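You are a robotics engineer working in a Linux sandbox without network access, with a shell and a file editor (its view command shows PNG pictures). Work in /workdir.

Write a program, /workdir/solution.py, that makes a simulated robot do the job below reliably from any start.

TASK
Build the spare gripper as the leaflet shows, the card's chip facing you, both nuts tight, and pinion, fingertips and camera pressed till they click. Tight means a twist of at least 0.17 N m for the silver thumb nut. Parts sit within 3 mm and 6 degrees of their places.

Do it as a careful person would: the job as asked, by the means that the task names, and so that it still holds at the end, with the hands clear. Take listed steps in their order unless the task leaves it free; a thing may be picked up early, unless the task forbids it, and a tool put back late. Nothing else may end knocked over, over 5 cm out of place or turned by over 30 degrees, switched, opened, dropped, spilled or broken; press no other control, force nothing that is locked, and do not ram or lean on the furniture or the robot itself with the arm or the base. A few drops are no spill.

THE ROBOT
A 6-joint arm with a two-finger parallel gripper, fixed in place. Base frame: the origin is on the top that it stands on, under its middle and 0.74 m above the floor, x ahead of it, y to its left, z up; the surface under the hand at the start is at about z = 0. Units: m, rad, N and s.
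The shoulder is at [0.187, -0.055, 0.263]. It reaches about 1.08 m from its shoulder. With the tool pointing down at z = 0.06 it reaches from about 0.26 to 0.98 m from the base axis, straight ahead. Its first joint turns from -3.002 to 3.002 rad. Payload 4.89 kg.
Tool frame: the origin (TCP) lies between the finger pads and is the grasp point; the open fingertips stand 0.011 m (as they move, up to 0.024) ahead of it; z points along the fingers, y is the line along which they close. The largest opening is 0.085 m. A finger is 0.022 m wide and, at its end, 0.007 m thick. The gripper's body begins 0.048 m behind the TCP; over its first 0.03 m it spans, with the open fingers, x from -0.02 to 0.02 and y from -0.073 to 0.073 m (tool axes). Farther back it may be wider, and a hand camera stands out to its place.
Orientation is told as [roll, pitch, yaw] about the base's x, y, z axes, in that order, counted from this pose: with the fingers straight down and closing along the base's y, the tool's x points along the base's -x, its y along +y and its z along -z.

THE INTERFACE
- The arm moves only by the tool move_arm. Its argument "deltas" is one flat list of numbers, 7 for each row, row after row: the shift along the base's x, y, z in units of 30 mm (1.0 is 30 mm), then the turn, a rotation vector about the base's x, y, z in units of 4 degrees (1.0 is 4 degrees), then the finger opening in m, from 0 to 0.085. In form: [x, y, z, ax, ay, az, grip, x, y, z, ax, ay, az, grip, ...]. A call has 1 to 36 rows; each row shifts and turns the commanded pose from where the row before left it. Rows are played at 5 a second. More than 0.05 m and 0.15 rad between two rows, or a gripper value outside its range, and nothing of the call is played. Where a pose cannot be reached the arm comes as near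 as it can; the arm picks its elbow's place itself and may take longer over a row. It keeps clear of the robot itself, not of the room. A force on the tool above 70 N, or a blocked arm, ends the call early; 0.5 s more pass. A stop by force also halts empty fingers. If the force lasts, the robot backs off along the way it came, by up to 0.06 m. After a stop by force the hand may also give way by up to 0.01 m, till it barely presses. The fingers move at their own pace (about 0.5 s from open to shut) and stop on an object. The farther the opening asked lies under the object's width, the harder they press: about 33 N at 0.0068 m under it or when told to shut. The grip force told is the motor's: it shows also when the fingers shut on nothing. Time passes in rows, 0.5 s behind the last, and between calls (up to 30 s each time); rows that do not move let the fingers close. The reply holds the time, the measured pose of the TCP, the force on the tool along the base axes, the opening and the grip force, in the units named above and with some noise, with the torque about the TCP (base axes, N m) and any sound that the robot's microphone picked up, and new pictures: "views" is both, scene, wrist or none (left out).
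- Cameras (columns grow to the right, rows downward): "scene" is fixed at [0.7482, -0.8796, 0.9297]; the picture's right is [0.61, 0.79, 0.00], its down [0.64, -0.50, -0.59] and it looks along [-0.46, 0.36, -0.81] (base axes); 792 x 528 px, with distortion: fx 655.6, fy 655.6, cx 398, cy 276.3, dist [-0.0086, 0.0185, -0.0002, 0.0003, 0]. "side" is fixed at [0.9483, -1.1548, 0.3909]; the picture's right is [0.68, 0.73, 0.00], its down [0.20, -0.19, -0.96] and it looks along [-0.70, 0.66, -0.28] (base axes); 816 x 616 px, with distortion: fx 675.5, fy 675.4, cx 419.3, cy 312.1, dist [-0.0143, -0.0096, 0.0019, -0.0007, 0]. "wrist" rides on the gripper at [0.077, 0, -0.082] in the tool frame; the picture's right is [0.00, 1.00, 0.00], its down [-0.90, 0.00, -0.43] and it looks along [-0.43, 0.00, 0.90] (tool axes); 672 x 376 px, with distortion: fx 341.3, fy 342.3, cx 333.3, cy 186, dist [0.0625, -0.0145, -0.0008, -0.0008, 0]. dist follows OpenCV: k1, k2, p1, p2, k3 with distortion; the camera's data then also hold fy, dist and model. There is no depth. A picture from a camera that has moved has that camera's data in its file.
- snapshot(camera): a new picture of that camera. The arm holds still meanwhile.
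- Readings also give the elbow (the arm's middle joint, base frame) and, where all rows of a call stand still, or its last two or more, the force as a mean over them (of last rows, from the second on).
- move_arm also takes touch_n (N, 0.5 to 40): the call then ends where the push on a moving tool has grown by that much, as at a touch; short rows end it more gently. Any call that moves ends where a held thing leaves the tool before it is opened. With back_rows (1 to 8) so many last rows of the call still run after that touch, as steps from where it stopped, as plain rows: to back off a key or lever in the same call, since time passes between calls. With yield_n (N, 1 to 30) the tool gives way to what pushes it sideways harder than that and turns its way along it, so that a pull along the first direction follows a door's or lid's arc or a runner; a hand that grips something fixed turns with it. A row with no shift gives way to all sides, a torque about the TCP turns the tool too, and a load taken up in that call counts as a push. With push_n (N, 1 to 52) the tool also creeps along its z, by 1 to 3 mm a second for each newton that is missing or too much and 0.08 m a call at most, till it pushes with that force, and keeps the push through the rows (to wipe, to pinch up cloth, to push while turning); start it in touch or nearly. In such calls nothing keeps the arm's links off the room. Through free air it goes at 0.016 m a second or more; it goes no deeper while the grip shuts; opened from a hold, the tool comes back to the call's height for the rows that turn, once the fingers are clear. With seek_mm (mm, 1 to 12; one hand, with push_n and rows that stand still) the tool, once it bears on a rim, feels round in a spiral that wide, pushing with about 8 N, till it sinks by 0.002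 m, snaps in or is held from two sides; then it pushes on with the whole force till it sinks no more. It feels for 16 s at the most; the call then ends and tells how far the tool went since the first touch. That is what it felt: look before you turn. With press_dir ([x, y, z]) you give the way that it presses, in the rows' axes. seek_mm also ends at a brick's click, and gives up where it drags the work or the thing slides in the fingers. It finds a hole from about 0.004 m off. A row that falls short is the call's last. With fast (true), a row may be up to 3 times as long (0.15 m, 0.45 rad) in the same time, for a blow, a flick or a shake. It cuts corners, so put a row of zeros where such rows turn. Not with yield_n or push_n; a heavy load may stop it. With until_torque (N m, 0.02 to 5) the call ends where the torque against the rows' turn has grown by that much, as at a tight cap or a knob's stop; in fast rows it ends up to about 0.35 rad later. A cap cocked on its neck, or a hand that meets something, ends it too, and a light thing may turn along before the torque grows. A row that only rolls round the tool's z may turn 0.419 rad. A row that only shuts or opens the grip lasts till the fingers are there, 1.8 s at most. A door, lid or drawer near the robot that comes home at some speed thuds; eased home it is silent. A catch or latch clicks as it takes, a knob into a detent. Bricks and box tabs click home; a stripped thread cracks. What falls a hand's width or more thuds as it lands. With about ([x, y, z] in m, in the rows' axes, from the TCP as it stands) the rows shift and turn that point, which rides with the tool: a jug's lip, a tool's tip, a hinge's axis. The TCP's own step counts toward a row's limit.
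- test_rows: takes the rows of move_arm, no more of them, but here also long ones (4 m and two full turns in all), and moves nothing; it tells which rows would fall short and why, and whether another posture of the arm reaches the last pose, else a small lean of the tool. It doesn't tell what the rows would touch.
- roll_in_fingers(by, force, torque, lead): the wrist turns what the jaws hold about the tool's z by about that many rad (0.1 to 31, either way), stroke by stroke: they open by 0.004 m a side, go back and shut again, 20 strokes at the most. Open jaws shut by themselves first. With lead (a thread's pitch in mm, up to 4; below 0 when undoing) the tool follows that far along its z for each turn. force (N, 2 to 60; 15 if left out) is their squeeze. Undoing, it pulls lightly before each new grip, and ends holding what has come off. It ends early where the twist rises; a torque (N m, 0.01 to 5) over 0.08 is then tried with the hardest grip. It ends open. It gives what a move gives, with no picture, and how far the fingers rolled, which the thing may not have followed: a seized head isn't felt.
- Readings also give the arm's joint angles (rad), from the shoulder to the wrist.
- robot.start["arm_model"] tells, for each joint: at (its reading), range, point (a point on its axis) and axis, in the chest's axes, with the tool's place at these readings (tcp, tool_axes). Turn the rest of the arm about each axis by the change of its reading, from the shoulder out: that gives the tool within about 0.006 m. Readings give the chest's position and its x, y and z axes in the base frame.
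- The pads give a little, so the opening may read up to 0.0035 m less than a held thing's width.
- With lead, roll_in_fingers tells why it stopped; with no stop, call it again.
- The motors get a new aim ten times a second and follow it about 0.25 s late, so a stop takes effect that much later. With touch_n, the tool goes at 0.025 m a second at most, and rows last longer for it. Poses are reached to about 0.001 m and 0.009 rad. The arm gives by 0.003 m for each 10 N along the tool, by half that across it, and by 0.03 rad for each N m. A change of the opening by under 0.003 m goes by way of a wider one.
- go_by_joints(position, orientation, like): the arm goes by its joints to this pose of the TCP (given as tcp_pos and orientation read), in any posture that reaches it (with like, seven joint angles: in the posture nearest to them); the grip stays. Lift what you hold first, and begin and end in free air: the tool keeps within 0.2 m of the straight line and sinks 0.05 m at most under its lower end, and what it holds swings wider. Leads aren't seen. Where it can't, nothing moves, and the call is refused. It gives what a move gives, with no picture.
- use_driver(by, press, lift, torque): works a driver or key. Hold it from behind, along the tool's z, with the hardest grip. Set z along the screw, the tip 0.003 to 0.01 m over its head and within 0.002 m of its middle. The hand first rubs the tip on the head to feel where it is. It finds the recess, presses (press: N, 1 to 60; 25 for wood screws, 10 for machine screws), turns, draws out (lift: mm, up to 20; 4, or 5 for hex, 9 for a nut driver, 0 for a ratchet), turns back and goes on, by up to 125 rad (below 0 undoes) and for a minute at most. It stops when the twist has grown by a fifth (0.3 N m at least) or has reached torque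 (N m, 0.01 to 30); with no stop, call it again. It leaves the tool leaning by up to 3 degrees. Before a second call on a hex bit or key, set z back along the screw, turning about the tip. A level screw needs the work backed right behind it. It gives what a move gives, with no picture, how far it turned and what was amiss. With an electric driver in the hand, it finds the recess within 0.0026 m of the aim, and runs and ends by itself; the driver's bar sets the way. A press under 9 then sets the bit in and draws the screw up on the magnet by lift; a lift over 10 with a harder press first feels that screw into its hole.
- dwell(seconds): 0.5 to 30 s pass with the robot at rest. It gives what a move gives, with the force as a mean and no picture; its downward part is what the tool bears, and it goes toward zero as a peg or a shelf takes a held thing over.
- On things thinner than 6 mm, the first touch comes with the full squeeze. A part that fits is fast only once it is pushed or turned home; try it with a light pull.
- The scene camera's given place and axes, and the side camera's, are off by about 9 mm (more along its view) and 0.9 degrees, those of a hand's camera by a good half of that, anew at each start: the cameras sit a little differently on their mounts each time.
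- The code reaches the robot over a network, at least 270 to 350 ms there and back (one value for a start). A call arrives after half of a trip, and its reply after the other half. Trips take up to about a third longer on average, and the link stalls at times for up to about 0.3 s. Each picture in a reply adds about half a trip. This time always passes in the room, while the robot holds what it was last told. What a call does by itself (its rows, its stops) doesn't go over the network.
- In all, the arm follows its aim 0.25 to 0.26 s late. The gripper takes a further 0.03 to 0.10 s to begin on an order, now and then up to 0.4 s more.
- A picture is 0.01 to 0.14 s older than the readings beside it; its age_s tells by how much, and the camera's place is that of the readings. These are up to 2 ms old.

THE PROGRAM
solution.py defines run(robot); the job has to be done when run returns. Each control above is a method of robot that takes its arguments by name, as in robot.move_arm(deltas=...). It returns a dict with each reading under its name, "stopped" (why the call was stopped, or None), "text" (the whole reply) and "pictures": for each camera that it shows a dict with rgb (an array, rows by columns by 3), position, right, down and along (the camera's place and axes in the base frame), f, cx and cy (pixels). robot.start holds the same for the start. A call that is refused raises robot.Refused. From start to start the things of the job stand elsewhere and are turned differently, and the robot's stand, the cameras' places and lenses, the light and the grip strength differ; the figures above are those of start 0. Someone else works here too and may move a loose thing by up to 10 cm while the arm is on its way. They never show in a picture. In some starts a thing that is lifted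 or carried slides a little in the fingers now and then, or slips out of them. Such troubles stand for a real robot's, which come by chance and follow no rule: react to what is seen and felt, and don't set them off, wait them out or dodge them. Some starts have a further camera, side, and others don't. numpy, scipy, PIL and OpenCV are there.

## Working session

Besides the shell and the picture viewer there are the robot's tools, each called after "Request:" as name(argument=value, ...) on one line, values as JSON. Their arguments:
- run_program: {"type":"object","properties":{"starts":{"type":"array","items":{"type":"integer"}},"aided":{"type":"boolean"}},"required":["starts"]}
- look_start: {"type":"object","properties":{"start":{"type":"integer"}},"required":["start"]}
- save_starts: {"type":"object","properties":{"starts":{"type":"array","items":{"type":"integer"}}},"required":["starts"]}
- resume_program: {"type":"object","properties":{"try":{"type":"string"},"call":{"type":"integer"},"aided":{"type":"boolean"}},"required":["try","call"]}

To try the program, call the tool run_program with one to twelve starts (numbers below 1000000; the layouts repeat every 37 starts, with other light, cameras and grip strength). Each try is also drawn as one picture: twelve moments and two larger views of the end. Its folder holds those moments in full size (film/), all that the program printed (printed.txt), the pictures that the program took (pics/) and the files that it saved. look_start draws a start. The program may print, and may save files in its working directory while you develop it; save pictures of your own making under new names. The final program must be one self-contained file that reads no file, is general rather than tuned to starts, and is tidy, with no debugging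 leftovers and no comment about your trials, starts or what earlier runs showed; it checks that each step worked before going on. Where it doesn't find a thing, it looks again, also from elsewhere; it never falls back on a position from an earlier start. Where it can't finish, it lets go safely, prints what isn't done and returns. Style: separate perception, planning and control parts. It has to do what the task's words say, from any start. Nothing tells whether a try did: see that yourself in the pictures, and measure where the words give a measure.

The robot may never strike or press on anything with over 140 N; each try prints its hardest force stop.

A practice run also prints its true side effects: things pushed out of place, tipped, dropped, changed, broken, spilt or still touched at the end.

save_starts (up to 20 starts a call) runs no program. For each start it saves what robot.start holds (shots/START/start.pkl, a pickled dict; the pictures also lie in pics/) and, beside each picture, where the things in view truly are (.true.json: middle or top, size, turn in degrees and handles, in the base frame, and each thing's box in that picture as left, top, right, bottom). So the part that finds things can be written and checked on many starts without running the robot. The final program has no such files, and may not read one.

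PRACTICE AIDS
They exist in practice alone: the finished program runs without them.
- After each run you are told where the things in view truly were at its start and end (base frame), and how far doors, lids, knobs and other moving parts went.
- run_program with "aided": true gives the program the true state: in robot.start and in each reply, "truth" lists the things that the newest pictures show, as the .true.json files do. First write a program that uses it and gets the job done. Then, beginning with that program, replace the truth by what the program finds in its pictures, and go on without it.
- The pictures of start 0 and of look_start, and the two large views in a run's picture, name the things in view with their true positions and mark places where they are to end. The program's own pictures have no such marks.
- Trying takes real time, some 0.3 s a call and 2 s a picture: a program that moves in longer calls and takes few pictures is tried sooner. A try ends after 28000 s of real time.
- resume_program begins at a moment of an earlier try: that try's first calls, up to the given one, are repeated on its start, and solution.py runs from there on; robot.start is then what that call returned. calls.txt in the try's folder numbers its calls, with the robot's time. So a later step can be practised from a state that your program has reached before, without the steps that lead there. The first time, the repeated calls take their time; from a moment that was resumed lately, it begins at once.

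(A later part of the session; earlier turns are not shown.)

```bash
cd /workdir && ls && wc -l src/*.py && ls runs | tail -20
```

```text
dev
pics
runs
shots
solution.py
src
start0
tmp
    98 src/10_geometry.py
   155 src/20_shape.py
   185 src/30_kit.py
   465 src/40_perception.py
   496 src/50_planning.py
   188 src/60_arm.py
   155 src/65_lookout.py
   362 src/70_job.py
  2104 total
015_start2
015_start4
015_start5
015_start6
015_start8
015_start9
017_start1
017_start11
017_start14
017_start17
017_start20
017_start23
017_start26
017_start6
018_start0
019_start0
020_start11
020_start3
020_start5
020_start6
```

```bash
cd /workdir && cat src/10_geometry.py src/20_shape.py
```

```text
"""Builds the spare gripper as its leaflet shows.

The file has five parts: geometry, the shapes of the kit, perception, planning and control.
Lengths are in metres and angles in radians, except in the drawings of the shapes (millimetres).
A pose is a 4 x 4 matrix.
"""
import heapq
import itertools
import re
from dataclasses import dataclass, field, replace
from functools import cached_property, lru_cache, partial

import cv2
import numpy as np
from scipy.spatial import ConvexHull
from scipy.spatial.distance import cdist
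from scipy.spatial.transform import Rotation

# ======================================================================================
# Geometry
# ======================================================================================

MM = 1e-3
DEG = np.pi / 180


def pose(position=(0, 0, 0), turn=(0, 0, 0)):
    """The pose with this position and this rotation vector."""
    result = np.eye(4)
    result[:3, :3] = cv2.Rodrigues(np.array(turn, float))[0]
    result[:3, 3] = position
    return result


def upright(x, y, z=0.0, yaw=0.0):
    return pose((x, y, z), (0, 0, yaw))


def inverse(frame):
    result = np.eye(4)
    result[:3, :3] = frame[:3, :3].T
    result[:3, 3] = -frame[:3, :3].T @ frame[:3, 3]
    return result


def apply(frame, points):
    return np.asarray(points, float) @ frame[:3, :3].T + frame[:3, 3]


def shifted(frame, shift):
    result = frame.copy()
    result[:3, 3] += shift
    return result


def raised(frame, height):
    return shifted(frame, (0, 0, height))


def turn_between(start, end):
    """The rotation vector, in the outer axes, that takes one pose's axes to another's."""
    return Rotation.from_matrix(end[:3, :3] @ start[:3, :3].T).as_rotvec()


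def yaw_of(frame):
    return float(np.arctan2(-frame[0, 1], frame[1, 1]))


def slant_of(frame):
    """How far a thing's z is from pointing up."""
    return float(np.arccos(np.clip(frame[2, 2], -1, 1)))


def lean_of(tool):
    """How far the fingers are from pointing down."""
    return np.pi - slant_of(tool)


def wrap(angle, period=2 * np.pi):
    return (angle + period / 2) % period - period / 2


def norm(vectors):
    return np.sqrt(np.einsum("...k,...k", vectors, vectors))


def unit(vectors):
    return vectors / np.maximum(norm(vectors)[..., None], 1e-12)


FINGERS_DOWN = pose(turn=(0, np.pi, 0))


def tool_pose(position, yaw=0.0, pitch=0.0):
    """Fingers down, closing along the base's y at yaw 0; pitch leans them about that line."""
    return upright(*position, yaw) @ pose(turn=(0, pitch, 0)) @ FINGERS_DOWN


# ======================================================================================
# Shapes: unions of convex solids, with the edges that a camera can see of them
# ======================================================================================

@dataclass
class Solid:
    corners: np.ndarray
    colour: str
    edges: list = field(default_factory=list)
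    cylinder: tuple = None

    def planes(self):
        return np.unique(np.round(ConvexHull(self.corners).equations, 7), axis=0)


def loft(lower, upper, colour):
    """The solid between two polygons whose corners correspond."""
    lower, upper = np.array(lower, float) * MM, np.array(upper, float) * MM
    edges = []
    for i in range(len(lower)):
        edges += [(lower[i - 1], lower[i]), (upper[i - 1], upper[i]), (lower[i], upper[i])]
    return Solid(np.vstack([lower, upper]), colour, edges)


def rectangle(x, y, length, width, z):
    return [(x + a * length / 2, y + b * width / 2, z) for a, b in ((-1, -1), (1, -1), (1, 1), (-1, 1))]


def box(x, y, length, width, bottom, top, colour):
    return loft(rectangle(x, y, length, width, bottom), rectangle(x, y, length, width, top), colour)


def circle(x, y, diameter, z, sides=16):
    angles = (np.arange(sides) + 0.5) * 2 * np.pi / sides
    return np.c_[x + diameter / 2 * np.cos(angles), y + diameter / 2 * np.sin(angles), np.full(sides, z)]


def cylinder(x, y, diameter, bottom, top, colour):
    corners = np.vstack([circle(x, y, diameter, bottom), circle(x, y, diameter, top)])
    return Solid(corners * MM, colour, cylinder=tuple(np.array([x, y, diameter / 2, bottom, top]) * MM))


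class Shape:
    """Solids, and outlines on their faces (the rims of holes), sampled for matching with pictures."""

    def __init__(self, solids, outlines=(), spacing=1.5):
        self.solids = solids
        self.spacing = spacing * MM
        self.corners = np.vstack([solid.corners for solid in solids])
        self.low, self.high = self.corners.min(0), self.corners.max(0)
        self.middle = (self.low + self.high) / 2
        self.radius = norm(self.corners - self.middle).max()
        self._stack_planes()
        self._sample_edges([np.array(outline, float) * MM for outline in outlines])

    def _stack_planes(self):
        planes = [solid.planes() for solid in self.solids]
        self.planes = np.zeros((len(planes), max(map(len, planes)), 4), np.float32)
        self.planes[:, :, 3] = -1
        for i, rows in enumerate(planes):
            self.planes[i, :len(rows)] = rows

    def _steps(self, length, least=1):
        count = max(least, int(length / self.spacing))
        return (np.arange(count) + 0.5) / count

    def _line(self, start, end):
        along = self._steps(norm(end - start))[:, None]
        return np.c_[start + along * (end - start), np.tile(unit(end - start), (len(along), 1))]

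    def _ring(self, x, y, radius, z):
        angles = self._steps(2 * np.pi * radius, 12) * 2 * np.pi
        cos, sin, zero = np.cos(angles), np.sin(angles), 0 * angles
        return np.c_[x + radius * cos, y + radius * sin, z + zero, -sin, cos, zero]

    def _sample_edges(self, outlines):
        samples = [self._line(outline[i - 1], outline[i]) for outline in outlines for i in range(len(outline))]
        flanks = []
        for solid in self.solids:
            for start, end in solid.edges:
                line = self._line(start, end)
                samples.append(line[self._is_crease(line[:, :3], line[:, 3:])])
            if solid.cylinder:
                x, y, radius, bottom, top = solid.cylinder
                samples += [self._ring(x, y, radius, z) for z in (bottom, top)]
                heights = bottom + self._steps(top - bottom) * (top - bottom)
                flanks += [(x, y, z, side * radius) for z in heights for side in (-1, 1)]
        self.edge_points, self.edge_tangents = np.hsplit(np.vstack(samples), 2)
        self.flanks = np.array(flanks).reshape(-1, 4)
        self.surface_points = np.vstack([self.corners, self.edge_points, self.flanks[::4, :3]])
        self.sparse_points = np.vstack([self.corners, self.edge_points[::max(1, round(6 * MM / self.spacing))]])

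    @cached_property
    def centre(self):
        """Its centre of mass."""
        volumes = [ConvexHull(solid.corners).volume for solid in self.solids]
        return np.average([solid.corners.mean(0) for solid in self.solids], axis=0, weights=volumes)

    def steady_faces(self, jolt=9 * DEG):
        """The planes of its hull on which it stays lying, even when it is tipped by the jolt."""
        planes = ConvexHull(self.corners).equations
        normals, offsets = planes[:, :3], planes[:, 3]
        depths = -(normals @ self.centre + offsets)[:, None]
        sines = np.sqrt(np.maximum(0, 1 - (normals @ normals.T) ** 2))
        overhangs = (self.centre + depths * normals) @ normals.T + offsets + np.tan(jolt) * depths * sines
        return planes[overhangs.max(1) < 1e-6]

    def _heights(self, points):
        """The height of each point over each face of each solid."""
        normals = self.planes[:, :, :3].reshape(-1, 3)
        heights = points.astype(np.float32) @ normals.T
        return heights.reshape((len(points),) + self.planes.shape[:2]) + self.planes[:, :, 3]

    def distance(self, points):
        """How far, at least, each point lies outside the shape (below zero: inside)."""
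        return self._heights(points).max(2).min(1)

    def _is_crease(self, points, tangents):
        """False where an edge is buried or runs flush between two solids."""
        first = unit(np.cross(tangents, (0.31, 0.52, 0.8)))
        second = np.cross(tangents, first)
        angles = (np.arange(36) * np.pi / 18)[:, None, None]
        probes = points + 0.2 * MM * (np.cos(angles) * first + np.sin(angles) * second)
        inside = (self.distance(probes.reshape(-1, 3)) < 0).reshape(36, -1).sum(0)
        return (abs(inside - 18) > 1) & (inside < 35)

    def _passages(self, points, ends, margin):
        """Where lines from the points (0) through the ends (1) enter and leave each solid, grown by the margin."""
        start = self._heights(points) - np.float32(margin)
        rate = self._heights(ends) - np.float32(margin) - start
        crossing = -start / np.where(abs(rate) < 1e-9, np.float32(1e-9), rate)
        return np.where(rate <= -1e-9, crossing, 0).max(2), np.where(rate > -1e-9, crossing, 1).min(2)

    def hides(self, points, eye, margin=-0.15 * MM):
        """Which of the points the shape, grown by the margin, hides from the eye (all in its frame)."""
        enter, leave = self._passages(points, eye[None], margin)
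        return (np.maximum(enter, 0) < np.minimum(leave, 1)).any(1)

    def way_out(self, points, direction, margin):
        """How far the points must go in a direction till the shape, grown by the margin, lies behind them all."""
        enter, leave = self._passages(points, points + direction, margin)
        return float(leave[np.maximum(enter, 0) < leave].max(initial=0.0))

    def edges(self, eye):
        """Points and tangents of all edges, with the cylinders' flanks as the eye sees them."""
        centres, radii = self.flanks[:, :3], self.flanks[:, 3:]
        toward = (eye - centres) * (1, 1, 0)
        reach = np.maximum(norm(toward)[:, None], abs(radii) + 1e-6)
        toward = toward / reach
        across = np.cross((0, 0, 1), toward)
        flanks = centres + radii ** 2 / reach * toward + radii * np.sqrt(1 - (radii / reach) ** 2) * across
        upward = np.tile((0.0, 0.0, 1.0), (len(flanks), 1))
        return np.vstack([self.edge_points, flanks]), np.vstack([self.edge_tangents, upward])
```

```bash
cd /workdir && cat src/30_kit.py
```

```text
# ======================================================================================
# The kit: each thing stands on z = 0 of its own frame, as it does on the bench
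# ======================================================================================

@dataclass(eq=False)
class Kind:
    name: str
    shape: Shape
    colour: str
    period: float  # the turn about its z after which it is the same again; 0 for a round thing
    reversible: bool = False  # the same when upside down
    stands: bool = True  # steady when set upright on the bench

    @cached_property
    def rests(self):
        """The ways in which it can lie on a level plane through the origin; the first is upright."""
        downs = [(0, 0, -1), (1, 0, 0)]
        downs += [(0, 1, 0)] if self.period > 0 else []
        downs += [(-1, 0, 0), (0, -1, 0)] if self.period > np.pi else []
        downs += [] if self.reversible else [(0, 0, 1)]
        faces = self.shape.steady_faces()
        found = [np.eye(4)]
        for down in downs[1:]:
            face = faces[np.argmax(faces[:, :3] @ down)]
            if face[:3] @ down > 0.8:
                turn = Rotation.align_vectors([(0, 0, -1)], [face[:3]])[0]
                found.append(pose((0, 0, -face[3]), turn.as_rotvec()))
        return found


@dataclass(eq=False)
class Thing:
    kind: Kind
    frame: np.ndarray

    @property
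    def middle(self):
        return apply(self.frame, self.kind.shape.middle)

    @property
    def corners(self):
        return apply(self.frame, self.kind.shape.corners)

    def at(self, frame):
        return Thing(self.kind, frame)

    def distance(self, points):
        return self.kind.shape.distance(apply(inverse(self.frame), points))

    def apart_from(self, things):
        """The things, without this one or another estimate of it."""
        return [other for other in things if other.kind is not self.kind or norm(other.middle - self.middle) > 7 * MM]


def draw_housing():
    """x points to the front, y along the racks."""
    solids = [box(0, 0, 97.1, 138.4, 0, 7.3, "silver"), box(3, 0, 130, 47.8, 26.6, 33.2, "dark"),
              cylinder(0, 0, 33, 33.2, 43.3, "dark"), box(56.2, 0, 18.4, 30.5, 33.2, 51.5, "dark"),
              box(-54, 0, 10, 44.9, 33.2, 48.45, "dark")]
    for side in (-1, 1):
        solids += [box(0, side * 59.05, 55.6, 73.5, 26.1, 61.5, "dark"),
                   box(side * 30.9, side * 35, 21.8, 21.6, 46.3, 61.5, "dark"),
                   box(0, side * 44, 24.7, 7.2, 61.5, 65.3, "dark"),
                   cylinder(0, side * 30, 5.5, 61.5, 92.75, "silver"),
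                   cylinder(0, side * 87, 4.6, 61.5, 72, "silver"),
                   cylinder(side * 32, side * 35, 4.6, 61.5, 72, "silver")]
        for end in (-1, 1):
            solids += [cylinder(end * 40.3, side * 59.9, 9.3, 7.3, 11.9, "silver"),
                       box(end * 25.9, side * 64.05, 3.8, 27.5, 61.5, 65.4, "dark")]
    mouths = [circle(0, 0, 26.1, 43.3, 32), rectangle(56.2, 0, 9.5, 20.75, 51.5), rectangle(-54, 0, 2.5, 36.9, 48.45)]
    return Shape(solids, mouths, spacing=2.5)


def draw_sleeve(diameter, height, bore, colour):
    return Shape([cylinder(0, 0, diameter, 0, height, colour)], [circle(0, 0, bore, z) for z in (0, height)], 1.0)


def draw_motor():
    return Shape([cylinder(0, 0, 24.6, 0, 15.5, "silver"), cylinder(0, 0, 24.6, 15.5, 27.5, "brass"),
                  cylinder(0, 0, 3.8, 27.5, 36.3, "silver")])


def draw_rack():
    return Shape([box(-57, -0.2, 19.85, 34.4, 0, 14.6, "white"), box(9.9, -12.6, 113.9, 9.65, 0, 9.6, "white"),
                  box(-56.9, 5.5, 11.6, 11.3, 14.6, 30.6, "white")])


def draw_cover():
    holes = [circle(x, 0, 7.2, z) for x in (-30, 30) for z in (0, 7.7)]
    return Shape([box(0, 0, 91.7, 55.7, 0, 7.7, "teal")], holes, spacing=2.0)


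def draw_nut():
    return Shape([cylinder(0, 0, 13.6, 0, 6.6, "silver"), cylinder(0, 0, 23.9, 6.6, 16.8, "silver")],
                 [circle(0, 0, 9.65, 16.8), circle(0, 0, 7.2, 0)], spacing=1.2)


def draw_bracket():
    return Shape([box(0, 0, 19.7, 7.8, 0, 59.2, "silver"), box(0, 0, 27.5, 17, 59.2, 63.4, "silver"),
                  box(0, 0, 15.4, 7.8, 63.4, 72.6, "silver")])


def draw_card():
    """The chip is on the side of -y."""
    return Shape([box(0, 0, 35.8, 1.6, 0, 45.7, "green"), box(0, -1.5, 14, 1.4, 16.4, 30.2, "dark")])


def draw_finger():
    """It leans toward +x."""
    profile = [(-15, 17), (5, 17), (14.85, 46.2), (14.85, 59.35), (-1.1, 59.35)]
    arm = loft(*([(x, y, z) for x, z in profile] for y in (-9.75, 9.75)), "orange")
    return Shape([box(-5, 0, 19.9, 19.5, 0, 17, "orange"), arm, box(6.95, 0, 7.6, 13.4, 59.35, 72.6, "orange")],
                 [rectangle(-5, 0, 12.6, 12.6, 0)])


def draw_fingertip():
    mouth, seam = rectangle(0, 0, 8.6, 14.6, 0), rectangle(0, 0, 15.7, 21.9, 14)
    return Shape([box(0, 0, 15.7, 21.9, 0, 23.15, "dark")], [mouth, seam], spacing=1.2)


def draw_camera():
    lenses = [cylinder(x, 0, 12.3, 28.1, 29.6, "silver") for x in (-10, 10)]
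    return Shape([box(0, 0, 32.3, 23.1, 0, 9, "dark"), box(0, 0, 38.8, 23.1, 9, 28.1, "dark")] + lenses,
                 [rectangle(0, 0, 16.6, 8.6, 0)])


def draw_holder():
    return Shape([box(0, 0, 140, 50, 0, 7.7, "wood"), box(-35, 0, 48.5, 12.1, 7.7, 23.5, "wood"),
                  box(40, 0, 32, 20, 7.7, 23.5, "wood")], spacing=2.0)


def draw_leaflet():
    """It leans back from its lower edge, toward -x."""
    profile = [(0, 0), (-160, 250), (-162, 248.7), (-2.4, 0)]
    return Shape([loft(*([(x, y, z) for x, z in profile] for y in (-210, 210)), "paper")], spacing=8.0)


def draw_palm():
    """The robot's own palm, camera and wrist flange, in the tool's frame."""
    return Shape([box(0, 0, 40, 60, -72, -62, "dark"), box(0, 0, 75, 85, -150, -72, "dark"),
                  box(62, 0, 66, 34, -130, -72, "dark"), box(-50, 0, 30, 40, -140, -95, "dark")], spacing=6.0)


@lru_cache(maxsize=None)
def jaws_at(opening_mm):
    """The robot's own fingers and their links, in the tool's frame."""
    pad, tip = opening_mm / 2, fingertip_lead(opening_mm * MM) / MM
    links = [((22, pad, pad + 7.5, tip), (22, pad, pad + 7.5, tip - 38)),
             ((15, pad + 6, pad + 13, tip - 4), (27, pad + 2, pad + 32, tip - 48)),
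             ((39, pad + 1, pad + 14, tip - 39), (39, 6, 20, -78)),
             ((27, pad + 18, pad + 32, tip - 48), (27, 50, 69, -62 - 0.3 * opening_mm))]
    solids = [loft(*(rectangle(0, side * (inner + outer) / 2, width, outer - inner, z)
                     for width, inner, outer, z in ends), "dark") for ends in links for side in (-1, 1)]
    return Kind("jaws", Shape(solids, spacing=3.0), "dark", np.pi)


def fingertip_lead(opening):
    """How far the fingertips stand ahead of the TCP: each finger swings on a link."""
    return float(np.sqrt(0.0575 ** 2 - (opening / 2 - 0.0057) ** 2) - 0.033)


PALM = Kind("palm", draw_palm(), "dark", 2 * np.pi)
LEAFLET = Kind("leaflet", draw_leaflet(), "paper", 2 * np.pi)
HOUSING = Kind("housing", draw_housing(), "dark", 2 * np.pi)
HOLDER = Kind("holder", draw_holder(), "wood", 2 * np.pi)
MOTOR = Kind("motor", draw_motor(), "brass", 0)
PINION = Kind("pinion", draw_sleeve(23.5, 8.9, 4.35, "brass"), "brass", 0, reversible=True)
SPACER = Kind("spacer", draw_sleeve(13.7, 11.4, 6.75, "blue"), "blue", 0, reversible=True)
ROLLER = Kind("roller", draw_sleeve(15.6, 8.3, 6.07, "silver"), "silver", 0, reversible=True)
STOP = Kind("end stop", draw_sleeve(13.85, 13.2, 5.75, "red"), "red", 0, reversible=True)
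RACK = Kind("rack", draw_rack(), "white", 2 * np.pi)
COVER = Kind("cover", draw_cover(), "teal", np.pi, reversible=True)
NUT = Kind("thumb nut", draw_nut(), "silver", 0)
BRACKET = Kind("bracket", draw_bracket(), "silver", np.pi, stands=False)
CARD = Kind("card", draw_card(), "green", 2 * np.pi, stands=False)
FINGER = Kind("finger", draw_finger(), "orange", 2 * np.pi)
TIP = Kind("fingertip", draw_fingertip(), "dark", np.pi)
CAMERA = Kind("camera", draw_camera(), "dark", np.pi)
SLOTS = {CARD: (-35, 0, 8), BRACKET: (40, 0, 8)}  # where they stand in the holder


def in_slot(holder, kind):
    return Thing(kind, holder.frame @ pose(np.array(SLOTS[kind]) * MM))
```

```bash
cd /workdir && cat src/40_perception.py
```

```text
# ======================================================================================
# Perception: things are found by their colours and edges, then fitted to the edges
# ======================================================================================

# The logarithms of red over green and of blue over green, counted from the bench's colour.
HUES = {"red": (1.16, -0.11), "orange": (0.75, -1.0), "brass": (0.3, -1.1), "wood": (0.3, -0.6),
        "green": (-0.65, -0.58), "teal": (-0.96, -0.03), "blue": (-0.38, 0.65)}
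DIRECTIONS = 8
FIXED = 1e-7

# How far a fit may shift a thing along its pivot's axes, and turn it about them.
ON_A_SURFACE = (0.02, 0.02, FIXED, FIXED, FIXED, 0.3)
ANYHOW = (0.01, 0.01, 0.01, 0.3, 0.3, 0.3)
IN_A_SLOT = (1 * MM, 1 * MM, FIXED, 0.1, 0.01, 0.03)
ON_ITS_SEAT = (0.3 * MM, 0.3 * MM, 2 * MM, 0.01, 0.01, 0.02)
ON_ITS_RUNNER = (0.3 * MM, 5 * MM, 0.1 * MM, 0.003, 0.003, 0.005)
HELD_FAST = (0.3 * MM, 0.3 * MM, 0.3 * MM, 0.003, 0.003, 0.005)
BETWEEN_THE_PADS = (1 * MM, 0.3 * MM, 2 * MM, 0.005, 0.05, 0.005)
CAMERA_PLAY = (0.006, 0.006, 0.006, 0.01, 0.01, 0.01)


class View:
    """A picture, its camera, and what rides in front of that camera."""

    def __init__(self, picture, riders=(), correction=np.eye(4)):
        self.told = np.eye(4)
        axes = np.array([picture["right"], picture["down"], picture["along"]], float).T
        self.told[:3, :3] = Rotation.from_matrix(axes).as_matrix()
        self.told[:3, 3] = picture["position"]
        self.camera = self.told @ correction
        self.focal = np.array([picture["f"], picture.get("fy", picture["f"])], float)
        self.centre = np.array([picture["cx"], picture["cy"]], float)
        self.distortion = np.array(picture.get("dist", np.zeros(5)), float)
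        self.image = cv2.GaussianBlur(np.asarray(picture["rgb"], np.float32), (0, 0), 0.6)
        self.size = np.array(self.image.shape[1::-1])
        self.riders = list(riders)
        self.masks = {}

    @property
    def eye(self):
        return self.camera[:3, 3]

    def pixels_of(self, points, camera=None):
        local = apply(inverse(self.camera if camera is None else camera), points)
        depth = np.maximum(local[..., 2], 1e-3)
        x, y = local[..., 0] / depth, local[..., 1] / depth
        k1, k2, p1, p2, k3 = self.distortion
        square = np.minimum(x * x + y * y, 2.0)
        radial = 1 + square * (k1 + square * (k2 + square * k3))
        bent = [x * radial + 2 * p1 * x * y + p2 * (square + 2 * x * x),
                y * radial + 2 * p2 * x * y + p1 * (square + 2 * y * y)]
        return np.stack(bent, -1) * self.focal + self.centre

    def points_at(self, pixels, height):
        """Where the pixels' rays meet a level plane."""
        matrix = np.array([[self.focal[0], 0, self.centre[0]], [0, self.focal[1], self.centre[1]], [0, 0, 1]])
        flat = cv2.undistortPoints(np.array(pixels, float).reshape(-1, 1, 2), matrix, self.distortion)[:, 0]
        rays = np.c_[flat, np.ones(len(flat))] @ self.camera[:3, :3].T
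        return self.eye + rays * ((height - self.eye[2]) / np.minimum(rays[:, 2], -0.05))[:, None]

    def holds(self, pixels, border=4):
        return ((pixels > border) & (pixels < self.size - 1 - border)).all(-1)

    def read(self, chart, pixels):
        spots = np.clip(np.rint(pixels).astype(int), 0, self.size - 1)
        return chart[spots[..., 1], spots[..., 0]]

    def scale_at(self, point):
        """Pixels for each metre."""
        return self.focal[0] / max((point - self.eye) @ self.camera[:3, 2], 0.05)

    def silhouette(self, things):
        mask = np.zeros(self.image.shape[:2], np.uint8)
        for thing in things:
            for solid in thing.kind.shape.solids:
                corners = apply(thing.frame, solid.corners)
                corners = corners[(corners - self.eye) @ self.camera[:3, 2] > 0.02]
                if len(corners) > 2:
                    outline = cv2.convexHull(np.rint(self.pixels_of(corners)).astype(np.int32))
                    cv2.fillConvexPoly(mask, outline, 1)
        return mask > 0

    @cached_property
    def gradients(self):
        return np.stack([cv2.Sobel(self.image, -1, *order, scale=1 / 8) for order in ((1, 0), (0, 1))], -1)

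    @cached_property
    def steepness(self):
        return np.sqrt((self.gradients ** 2).sum((2, 3)) / 3)

    @cached_property
    def grain(self):
        return max(0.7, float(np.percentile(self.steepness, 30)))

    @cached_property
    def edge_charts(self):
        """For each direction, how much of an edge across that direction lies at or beside each pixel."""
        rise = self.steepness - 0.8 * cv2.GaussianBlur(self.steepness, (0, 0), 2.0) - self.grain
        strength = np.maximum(rise, 0) / (abs(rise) + self.grain)
        charts = []
        for angle in np.arange(DIRECTIONS) * np.pi / DIRECTIONS:
            across = self.gradients @ np.float32([np.cos(angle), np.sin(angle)])
            share = (across ** 2).mean(2) / (self.steepness ** 2 + 1e-6)
            charts.append(cv2.dilate(strength * share ** 4, np.ones((3, 3), np.uint8)))
        return np.stack(charts)

    def edginess(self, pixels, normals):
        """From 0 to 1: how much of an edge across each normal lies at or beside each pixel."""
        spots = np.clip(np.rint(pixels).astype(int), 0, self.size - 1)
        return self.edge_charts[direction_of(normals), spots[..., 1], spots[..., 0]]

    @cached_property
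    def smooth(self):
        return cv2.blur(self.steepness, (7, 7)) < 2.5 * self.grain

    @cached_property
    def tints(self):
        """For each pixel: red over green, blue over green and brightness, counted from the bench's."""
        plain = self.image[self.smooth]
        bench = np.median(plain[plain[:, 1] > 0.6 * np.percentile(plain[:, 1], 80)], axis=0)
        ratio = np.log((self.image + 3) / (bench + 3))
        return np.stack([ratio[..., 0] - ratio[..., 1], ratio[..., 2] - ratio[..., 1], ratio.mean(2)], -1)

    def coloured(self, colour):
        if colour not in self.masks:
            self.masks[colour] = self._coloured(colour)
        return self.masks[colour]

    def _coloured(self, colour):
        hue, brightness = self.tints[..., :2], self.tints[..., 2]
        if colour in HUES:
            a, b = np.array(HUES[colour]) / np.dot(HUES[colour], HUES[colour])
            along = hue @ (a, b)
            return (along > 0.45) & (abs(hue @ (-b, a)) < 0.35 * along)
        grey = norm(hue) < 0.3
        if colour == "paper":
            warmth = cv2.blur(hue[..., 0] - hue[..., 1], (3, 3))
            return grey & (((warmth > 0.07) & (brightness > -0.2)) | (brightness > 0.35))
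        return grey & {"dark": brightness < -0.4, "silver": brightness > -1.3, "white": brightness > 0.0}[colour]

    @cached_property
    def bench(self):
        """The pixels within the outline of the bench's top."""
        plain = self.smooth & (norm(self.tints[..., :2]) < 0.07) & (abs(self.tints[..., 2]) < 0.45)
        plain = cv2.morphologyEx(plain.astype(np.uint8), cv2.MORPH_OPEN, np.ones((9, 9), np.uint8))
        mask = np.zeros_like(plain)
        if plain.any():
            cv2.fillConvexPoly(mask, cv2.convexHull(cv2.findNonZero(plain)), 1)
        return mask > 0


def grown(mask, pixels):
    size = 2 * int(pixels) + 1
    return cv2.dilate(mask.astype(np.uint8), np.ones((size, size), np.uint8)) > 0


def visible_edges(view, thing, others=()):
    """The thing's edges that the view should show: points in its frame, their pixels, and normals there."""
    shape = thing.kind.shape
    eye = apply(inverse(thing.frame), view.eye)
    points, tangents = shape.edges(eye)
    placed = apply(thing.frame, points)
    pixels = view.pixels_of(placed)
    along = view.pixels_of(apply(thing.frame, points + tangents * MM)) - pixels
    seen = view.holds(pixels) & (norm(along) > 0.25 * MM * view.scale_at(thing.middle))
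    seen[seen] = ~shape.hides(points[seen], eye)
    sight = unit(thing.middle - view.eye)
    for other in list(others) + view.riders if seen.any() else ():
        toward = other.middle - view.eye
        if norm(toward - toward @ sight * sight) < other.kind.shape.radius + shape.radius:
            local = inverse(other.frame)
            margin = 1.0 * MM if other in view.riders else -0.15 * MM
            seen[seen] = ~other.kind.shape.hides(apply(local, placed[seen]), apply(local, view.eye), margin)
    return points[seen], pixels[seen], unit(along[seen] @ ((0, 1), (-1, 0)))


def nearest_edges(view, pixels, normals, reach):
    """How far along each normal the picture has its nearest clear edge, and how much that edge counts."""
    steps = np.arange(-reach - 1, reach + 1.01, 0.5)
    profiles = 0
    for aside in (-1, 0, 1):
        line = (pixels + aside * normals @ ((0, 1), (-1, 0)))[:, None] + steps[:, None] * normals[:, None]
        profiles = profiles + cv2.remap(view.image, line.astype(np.float32), None, cv2.INTER_CUBIC,
                                        borderMode=cv2.BORDER_REPLICATE) / 3
    slopes = norm(profiles[:, 2:] - profiles[:, :-2]) / np.sqrt(3)
    before, here, after, steps = slopes[:, :-2], slopes[:, 1:-1], slopes[:, 2:], steps[2:-2]
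    peaks = (here >= before) & (here > after) & (here > max(2.0, 1.5 * view.grain))
    merits = peaks * np.sqrt(here) * np.exp(-0.5 * (steps / (0.6 * reach)) ** 2)
    best = np.arange(len(pixels)), merits.argmax(1)
    bend = np.minimum(before[best] - 2 * here[best] + after[best], -1e-6)
    offsets = steps[best[1]] + 0.5 * np.clip(0.5 * (before[best] - after[best]) / bend, -0.5, 0.5)
    return offsets, peaks[best] * here[best] / (here[best] + 5)


def common_shift(view, pixels, normals, reach):
    """Like nearest_edges, for edges that may all be far off by the same shift."""
    steps = np.arange(-reach, reach + 1)
    shifts = np.stack(np.meshgrid(steps, steps), -1).reshape(-1, 2)
    few = slice(None, None, 1 + len(pixels) // 250)
    marks = view.edginess(pixels[few] + shifts[:, None], normals[few]).mean(1)
    best = shifts[np.argmax(marks * (1 - 0.15 * norm(shifts) / reach))]
    return normals @ best, np.ones(len(pixels))


def edge_equations(view, thing, others, pivot, reach):
    """How far the thing's edges lie from the picture's, and how that goes with its pose and the camera's."""
    points, pixels, normals = visible_edges(view, thing, others)
    if len(points) < 8:
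        return np.zeros((0, 12)), np.zeros(0), np.zeros(0)
    offsets, weights = (nearest_edges if reach < 10 else common_shift)(view, pixels, normals, reach)
    placed = apply(thing.frame, points)
    changes = [pose(change[:3], change[3:]) for change in np.eye(6) * 1e-5]
    moved = [view.pixels_of(apply(pivot @ change @ inverse(pivot), placed)) for change in changes]
    moved += [view.pixels_of(placed, view.camera @ change) for change in changes]
    return ((np.array(moved) - pixels) * normals).sum(2).T / 1e-5, offsets, weights


def fit(thing, views, others=(), freedom=ON_A_SURFACE, pivot=None, reaches=(4, 3, 2, 1.5), camera_freedom=None):
    """The thing moved onto the views' edges, as far as it is free to shift and turn along the pivot's axes.

    With camera_freedom, the place of the views' camera on its mount is corrected as well.
    """
    stiffness = (0.4 / np.r_[freedom, camera_freedom or (FIXED,) * 6]) ** 2
    pivot = pose(thing.middle) if pivot is None else pivot
    others = thing.apart_from(others)
    total = np.zeros(12)
    for reach in reaches if views else ():
        equations = [edge_equations(view, thing, others, pivot, reach) for view in views]
        slopes, offsets, weights = map(np.concatenate, zip(*equations))
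        step = np.zeros(12)
        for spread in reach * np.array([1, 0.5, 0.3, 0.2, 0.2, 0.2]):
            trust = weights ** 2 / (1 + ((offsets - slopes @ step) / spread) ** 2)
            step = np.linalg.solve(slopes.T @ (slopes * trust[:, None]) + np.diag(stiffness),
                                   slopes.T @ (trust * offsets) - stiffness * total)
        total += step
        moved = pivot @ pose(step[:3], step[3:6])
        thing, pivot = thing.at(moved @ inverse(pivot) @ thing.frame), moved
        for view in views if camera_freedom else ():
            view.camera = view.camera @ pose(step[6:9], step[9:])
    return thing


def edge_marks(view, thing, others):
    """From 0 to 1 for each edge point that the view should show: how well it bears out that edge and the colour."""
    others = thing.apart_from(others)
    points, pixels, normals = visible_edges(view, thing, others)
    if len(points) < min(30, 0.15 * len(thing.kind.shape.edge_points)):
        return np.zeros(0)
    offsets, weights = nearest_edges(view, pixels, normals, 3.0)
    near = np.exp(-0.5 * (offsets / max(0.8, 0.45 * MM * view.scale_at(thing.middle))) ** 2)
    aligned = view.edginess(pixels, normals) > 0.1
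    beside = pixels + np.array([-2, 0, 2])[:, None, None] * normals
    share = view.read(view.coloured(thing.kind.colour), beside).any(0).mean()
    return near * aligned * (weights > 0) * min(1.0, share / 0.6)


def support(thing, views, others=(), unseen=0.0):
    """The mean mark of the thing's edges, or the given value if the views can't show it."""
    marks = np.concatenate([edge_marks(view, thing, others) for view in views] + [[]])
    return float(marks.mean()) if len(marks) else unseen


def likeliest(guesses, views, others=()):
    """Of several poses of one thing, the one that accounts for the most edges and claims the fewest in vain."""
    return max(guesses, key=lambda guess: sum((edge_marks(view, guess, others) - 0.4).sum() for view in views))


def refit(part, views, others):
    """A loose part, fitted as freely as it can move where it is: flat on the bench, or leaning in a slot."""
    if part.kind not in SLOTS or slant_of(part.frame) > 20 * DEG:
        return fit(part, views, others)
    frames = [part.frame @ pose(turn=(lean * DEG, 0, 0)) for lean in (0, -5, 5)]
    return likeliest([fit(part.at(frame), views, others, IN_A_SLOT, frame) for frame in frames], views, others)


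def direction_of(vectors):
    """The number of the edge chart for edges across these directions in a picture."""
    return np.rint(np.arctan2(vectors[..., 1], vectors[..., 0]) * DIRECTIONS / np.pi).astype(int) % DIRECTIONS


@lru_cache(maxsize=None)
def sketch(shape, toward):
    """A few of the edges that are seen from a rough direction: their points, and points a step along them."""
    eye = shape.middle + 0.3 * unit(np.array(toward, float))
    points, tangents = shape.edges(eye)
    order = np.random.default_rng(0).permutation(len(points))[:300]
    order = order[norm(np.cross(tangents[order], unit(eye - points[order]))) > 0.3]
    order = order[~shape.hides(points[order], eye)][:80]
    return np.stack([points[order], points[order] + tangents[order] * MM])


@dataclass
class Zone:
    """A round patch of the bench."""
    middle: np.ndarray
    radius: float

    def holds(self, points):
        return norm(points[..., :2] - self.middle[:2]) < self.radius


def suggestions(view, kind, rest, zone, free, count):
    """Poses with the given rest, in the zone and at free pixels, where the view has the kind's colour and edges."""
    shape = kind.shape
    main = max((solid for solid in shape.solids if solid.colour == kind.colour),
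               key=lambda solid: np.ptp(solid.corners[:, :2], axis=0).prod())
    anchor = apply(rest, main.corners.mean(0))
    centred = shifted(rest, -anchor)
    scale = view.scale_at(view.points_at(view.centre, anchor[2])[0])
    seeds = free & grown(view.coloured(kind.colour), (8 if kind is CARD else 3) * MM * scale)
    if kind.colour in ("silver", "white"):
        seeds &= grown(view.steepness > 5 * view.grain, 7 * MM * scale)
    seeds = np.argwhere(seeds[::2, ::2])[:, ::-1] * 2
    seeds = seeds[zone.holds(view.points_at(seeds, anchor[2]))] if len(seeds) else seeds
    period = kind.period if abs(rest[2, 2]) > 0.99 else 2 * np.pi
    turn = min(12 * DEG, 3.0 / (scale * norm(apply(centred, shape.corners)[:, :2]).max()))
    yaws = np.linspace(0, period, int(period / turn) + 1, endpoint=False)
    turned = [upright(0, 0, 0, yaw) @ centred for yaw in yaws]
    border = 200
    charts = np.pad(view.edge_charts * grown(view.bench, 15), ((0, 0), (border, border), (border, border)))
    strides = np.array([1, charts.shape[2]])
    tiles = (seeds // 56) @ (1, 1000)
    found = []
    for tile in np.unique(tiles):
        spots = seeds[tiles == tile]
        middle = spots.mean(0)
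        place = view.points_at(middle, anchor[2])[0]
        for yaw, frame in zip(yaws, turned):
            toward = np.rint(5 * unit(view.eye - place) @ frame[:3, :3]).astype(int)
            pixels, further = view.pixels_of(apply(frame, sketch(shape, tuple(toward))) + place)
            offsets = np.clip(np.rint(pixels - middle).astype(int), -border, border) @ strides
            offsets += direction_of((further - pixels) @ ((0, 1), (-1, 0))) * charts[0].size
            marks = charts.take(((spots + border) @ strides)[:, None] + offsets).mean(1)
            found += [(marks[i], spots[i], yaw) for i in np.argsort(-marks)[:3 if period else 60]]
    chosen = []
    for mark, spot, yaw in sorted(found, key=lambda entry: -entry[0]):
        if mark < 0.1 or len(chosen) == count:
            break
        if all(norm(spot - other) > 8 * MM * scale or abs(wrap(yaw - other_yaw, period or 1)) > 0.5
               for other, other_yaw in chosen):
            chosen.append((spot, yaw))
    return [Thing(kind, upright(*view.points_at(spot, anchor[2])[0], yaw) @ centred) for spot, yaw in chosen]


def overlap(first, second):
    """Whether two things would take up the same room."""
    if norm(first.middle - second.middle) > first.kind.shape.radius + second.kind.shape.radius:
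        return False
    for one, other in ((first, second), (second, first)):
        shape = one.kind.shape
        probes = np.vstack([shape.edge_points] + [solid.corners.mean(0) for solid in shape.solids])
        if other.distance(apply(one.frame, probes)).min() < -2 * MM:
            return True
    return False


def detect(kind, views, known, zone, count=1, rests=(np.eye(4),), least=0.5):
    """Up to so many things of a kind that lie on the bench, clear of the known ones; the surest first."""
    rated = []
    for view in views:
        free = view.bench & ~view.silhouette(list(known) + view.riders)
        for guess in (guess for rest in rests for guess in suggestions(view, kind, rest, zone, free, 2 * count + 2)):
            if any(norm(guess.middle - thing.middle) < 3 * MM and norm(turn_between(guess.frame, thing.frame)) < 0.2
                   for _, thing in rated):
                continue
            thing = fit(guess, [view], known, reaches=(4, 2))
            if support(thing, [view], known) > 0.7 * least:
                thing = fit(thing, views, known, reaches=(3, 2, 1.5))
                rated.append((support(thing, views, known), thing))
    left = [thing for mark, thing in sorted(rated, key=lambda entry: -entry[0])
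            if mark > least and not any(overlap(thing, other) for other in known)]
    found = []
    while left and len(found) < count:
        found.append(likeliest([thing for thing in left if overlap(thing, left[0])], views, known))
        left = [thing for thing in left[1:] if not overlap(thing, found[-1])]
    return found


def find_leaflet(views, housing):
    """A list of the leaflet, found by the line along which a large pale sheet meets the bench; or of none."""
    rim = []
    for view in views:
        outlines = cv2.findContours(view.coloured("paper").astype(np.uint8), cv2.RETR_EXTERNAL, cv2.CHAIN_APPROX_NONE)[0]
        for outline in outlines:
            pixels = outline[:, 0][view.holds(outline[:, 0])]
            if cv2.contourArea(cv2.convexHull(outline)) > 8000 and len(pixels):
                rim.append(view.points_at(pixels[::2], 0.0)[:, :2])
    if not rim:
        return []
    rim = np.vstack(rim) - housing.frame[:2, 3]
    best = (0, None)
    for yaw in yaw_of(housing.frame) + np.arange(-60, 60, 0.5) * DEG:
        ahead, along = (rim @ upright(0, 0, 0, yaw)[:2, :2]).T
        counts, bounds = np.histogram(ahead, np.arange(-0.6, -0.05, 2 * MM))
        counts = counts[1:] + counts[:-1]
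        front = np.flatnonzero(counts > 0.6 * counts.max())[-1:]
        if len(front) and counts[front[0]] > best[0]:
            edge = bounds[front[0] + 1]
            ends = np.percentile(along[abs(ahead - edge) < 2 * MM], (1, 99))
            best = (counts[front[0]], upright(*housing.frame[:3, 3], yaw) @ pose((edge, ends.mean(), 0)))
    return [fit(Thing(LEAFLET, best[1]), views, reaches=(6, 4, 3))] if best[0] > 60 else []


def filled_holder(holder, views, known):
    """The holder, the right way round, with the card and the bracket that stand in it."""
    ways = []
    for yaw in (0, np.pi):
        turned = fit(holder.at(holder.frame @ upright(0, 0, 0, yaw)), views, known)
        ways.append([turned] + [refit(in_slot(turned, kind), views, known + [turned]) for kind in SLOTS])
    return max(ways, key=lambda way: sum(support(thing, views, known + way) for thing in way))


def chip_is_opposite(card, views, others=()):
    """Whether the card's chip is on the other side than its pose has it. None if no view shows a face of it."""
    votes = 0.0
    for view in views:
        eye = apply(inverse(card.frame), view.eye)
        greenness = []
        for heights in ((20, 23, 26), (35, 38, 41)):
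            points = apply(card.frame, np.array(list(itertools.product((-4, -2, 0, 2, 4), (0,), heights))) * MM)
            pixels = view.pixels_of(points)
            seen = view.holds(pixels)
            for other in card.apart_from(others) + view.riders:
                local = inverse(other.frame)
                seen &= ~other.kind.shape.hides(apply(local, points), apply(local, view.eye), MM)
            if seen.sum() > 4:
                greenness.append(np.median(view.read(view.tints, pixels[seen])[:, :2] @ HUES["green"]))
        frontal = unit(eye - CARD.shape.middle)[1]
        if len(greenness) == 2 and abs(frontal) > 0.3:
            votes += frontal if greenness[0] < 0.5 * greenness[1] else -frontal
    return votes > 0 if votes else None


def find_on_seat(goal, depth, views, others):
    """A part on its pin or in its socket, however far down it has gone."""
    guesses = [goal.at(raised(goal.frame, lift)) for lift in np.arange(0, depth + 4 * MM, 4 * MM)]
    return likeliest([fit(guess, views, others, ON_ITS_SEAT) for guess in guesses], views, others)


def slid_guesses(part, view, pivot, count):
    """The slides and swings about the pivot, in the plane of the pads, at which the view has the part's edges."""
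    toward = np.rint(5 * unit(view.eye - part.middle) @ part.frame[:3, :3]).astype(int)
    points = apply(inverse(pivot) @ part.frame, sketch(part.kind.shape, tuple(toward)))
    slides = np.array(list(itertools.product(np.arange(-8, 8.1, 0.8), (0,), np.arange(-6, 18.1, 1.0)))) * MM
    swings = np.arange(-20, 21, 2) * DEG
    marks = []
    for swing in swings:
        pixels, further = view.pixels_of(apply(pivot, apply(pose(turn=(0, swing, 0)), points)[:, None] + slides[:, None]))
        marks.append(view.edginess(pixels, (further - pixels) @ ((0, 1), (-1, 0))).mean(1))
    chosen = []
    for index in np.argsort(-np.ravel(marks))[:400]:
        moved = pose(slides[index % len(slides)], (0, swings[index // len(slides)], 0))
        if all(norm(apply(moved - other, points[0])).max() > 3 * MM for other in chosen):
            chosen.append(moved)
    return [pivot @ moved for moved in chosen[:count]]


def find_slid(part, view, pivot):
    """A held part, if it has clearly slid or swung about the pivot between the pads. Else None."""
    stayed = fit(part, [view], freedom=HELD_FAST, pivot=pivot, reaches=(3, 2, 1.5))
    slid = likeliest([fit(part.at(moved @ inverse(pivot) @ part.frame), [view], (), BETWEEN_THE_PADS, moved, (3, 2, 1.5))
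                      for moved in [pivot] + slid_guesses(part, view, pivot, 8)], [view])
    is_far = norm(view.pixels_of(slid.corners) - view.pixels_of(part.corners)).max() > 6.5
    return slid if is_far and support(slid, [view]) > max(0.5, support(stayed, [view]) + 0.15) else None
```

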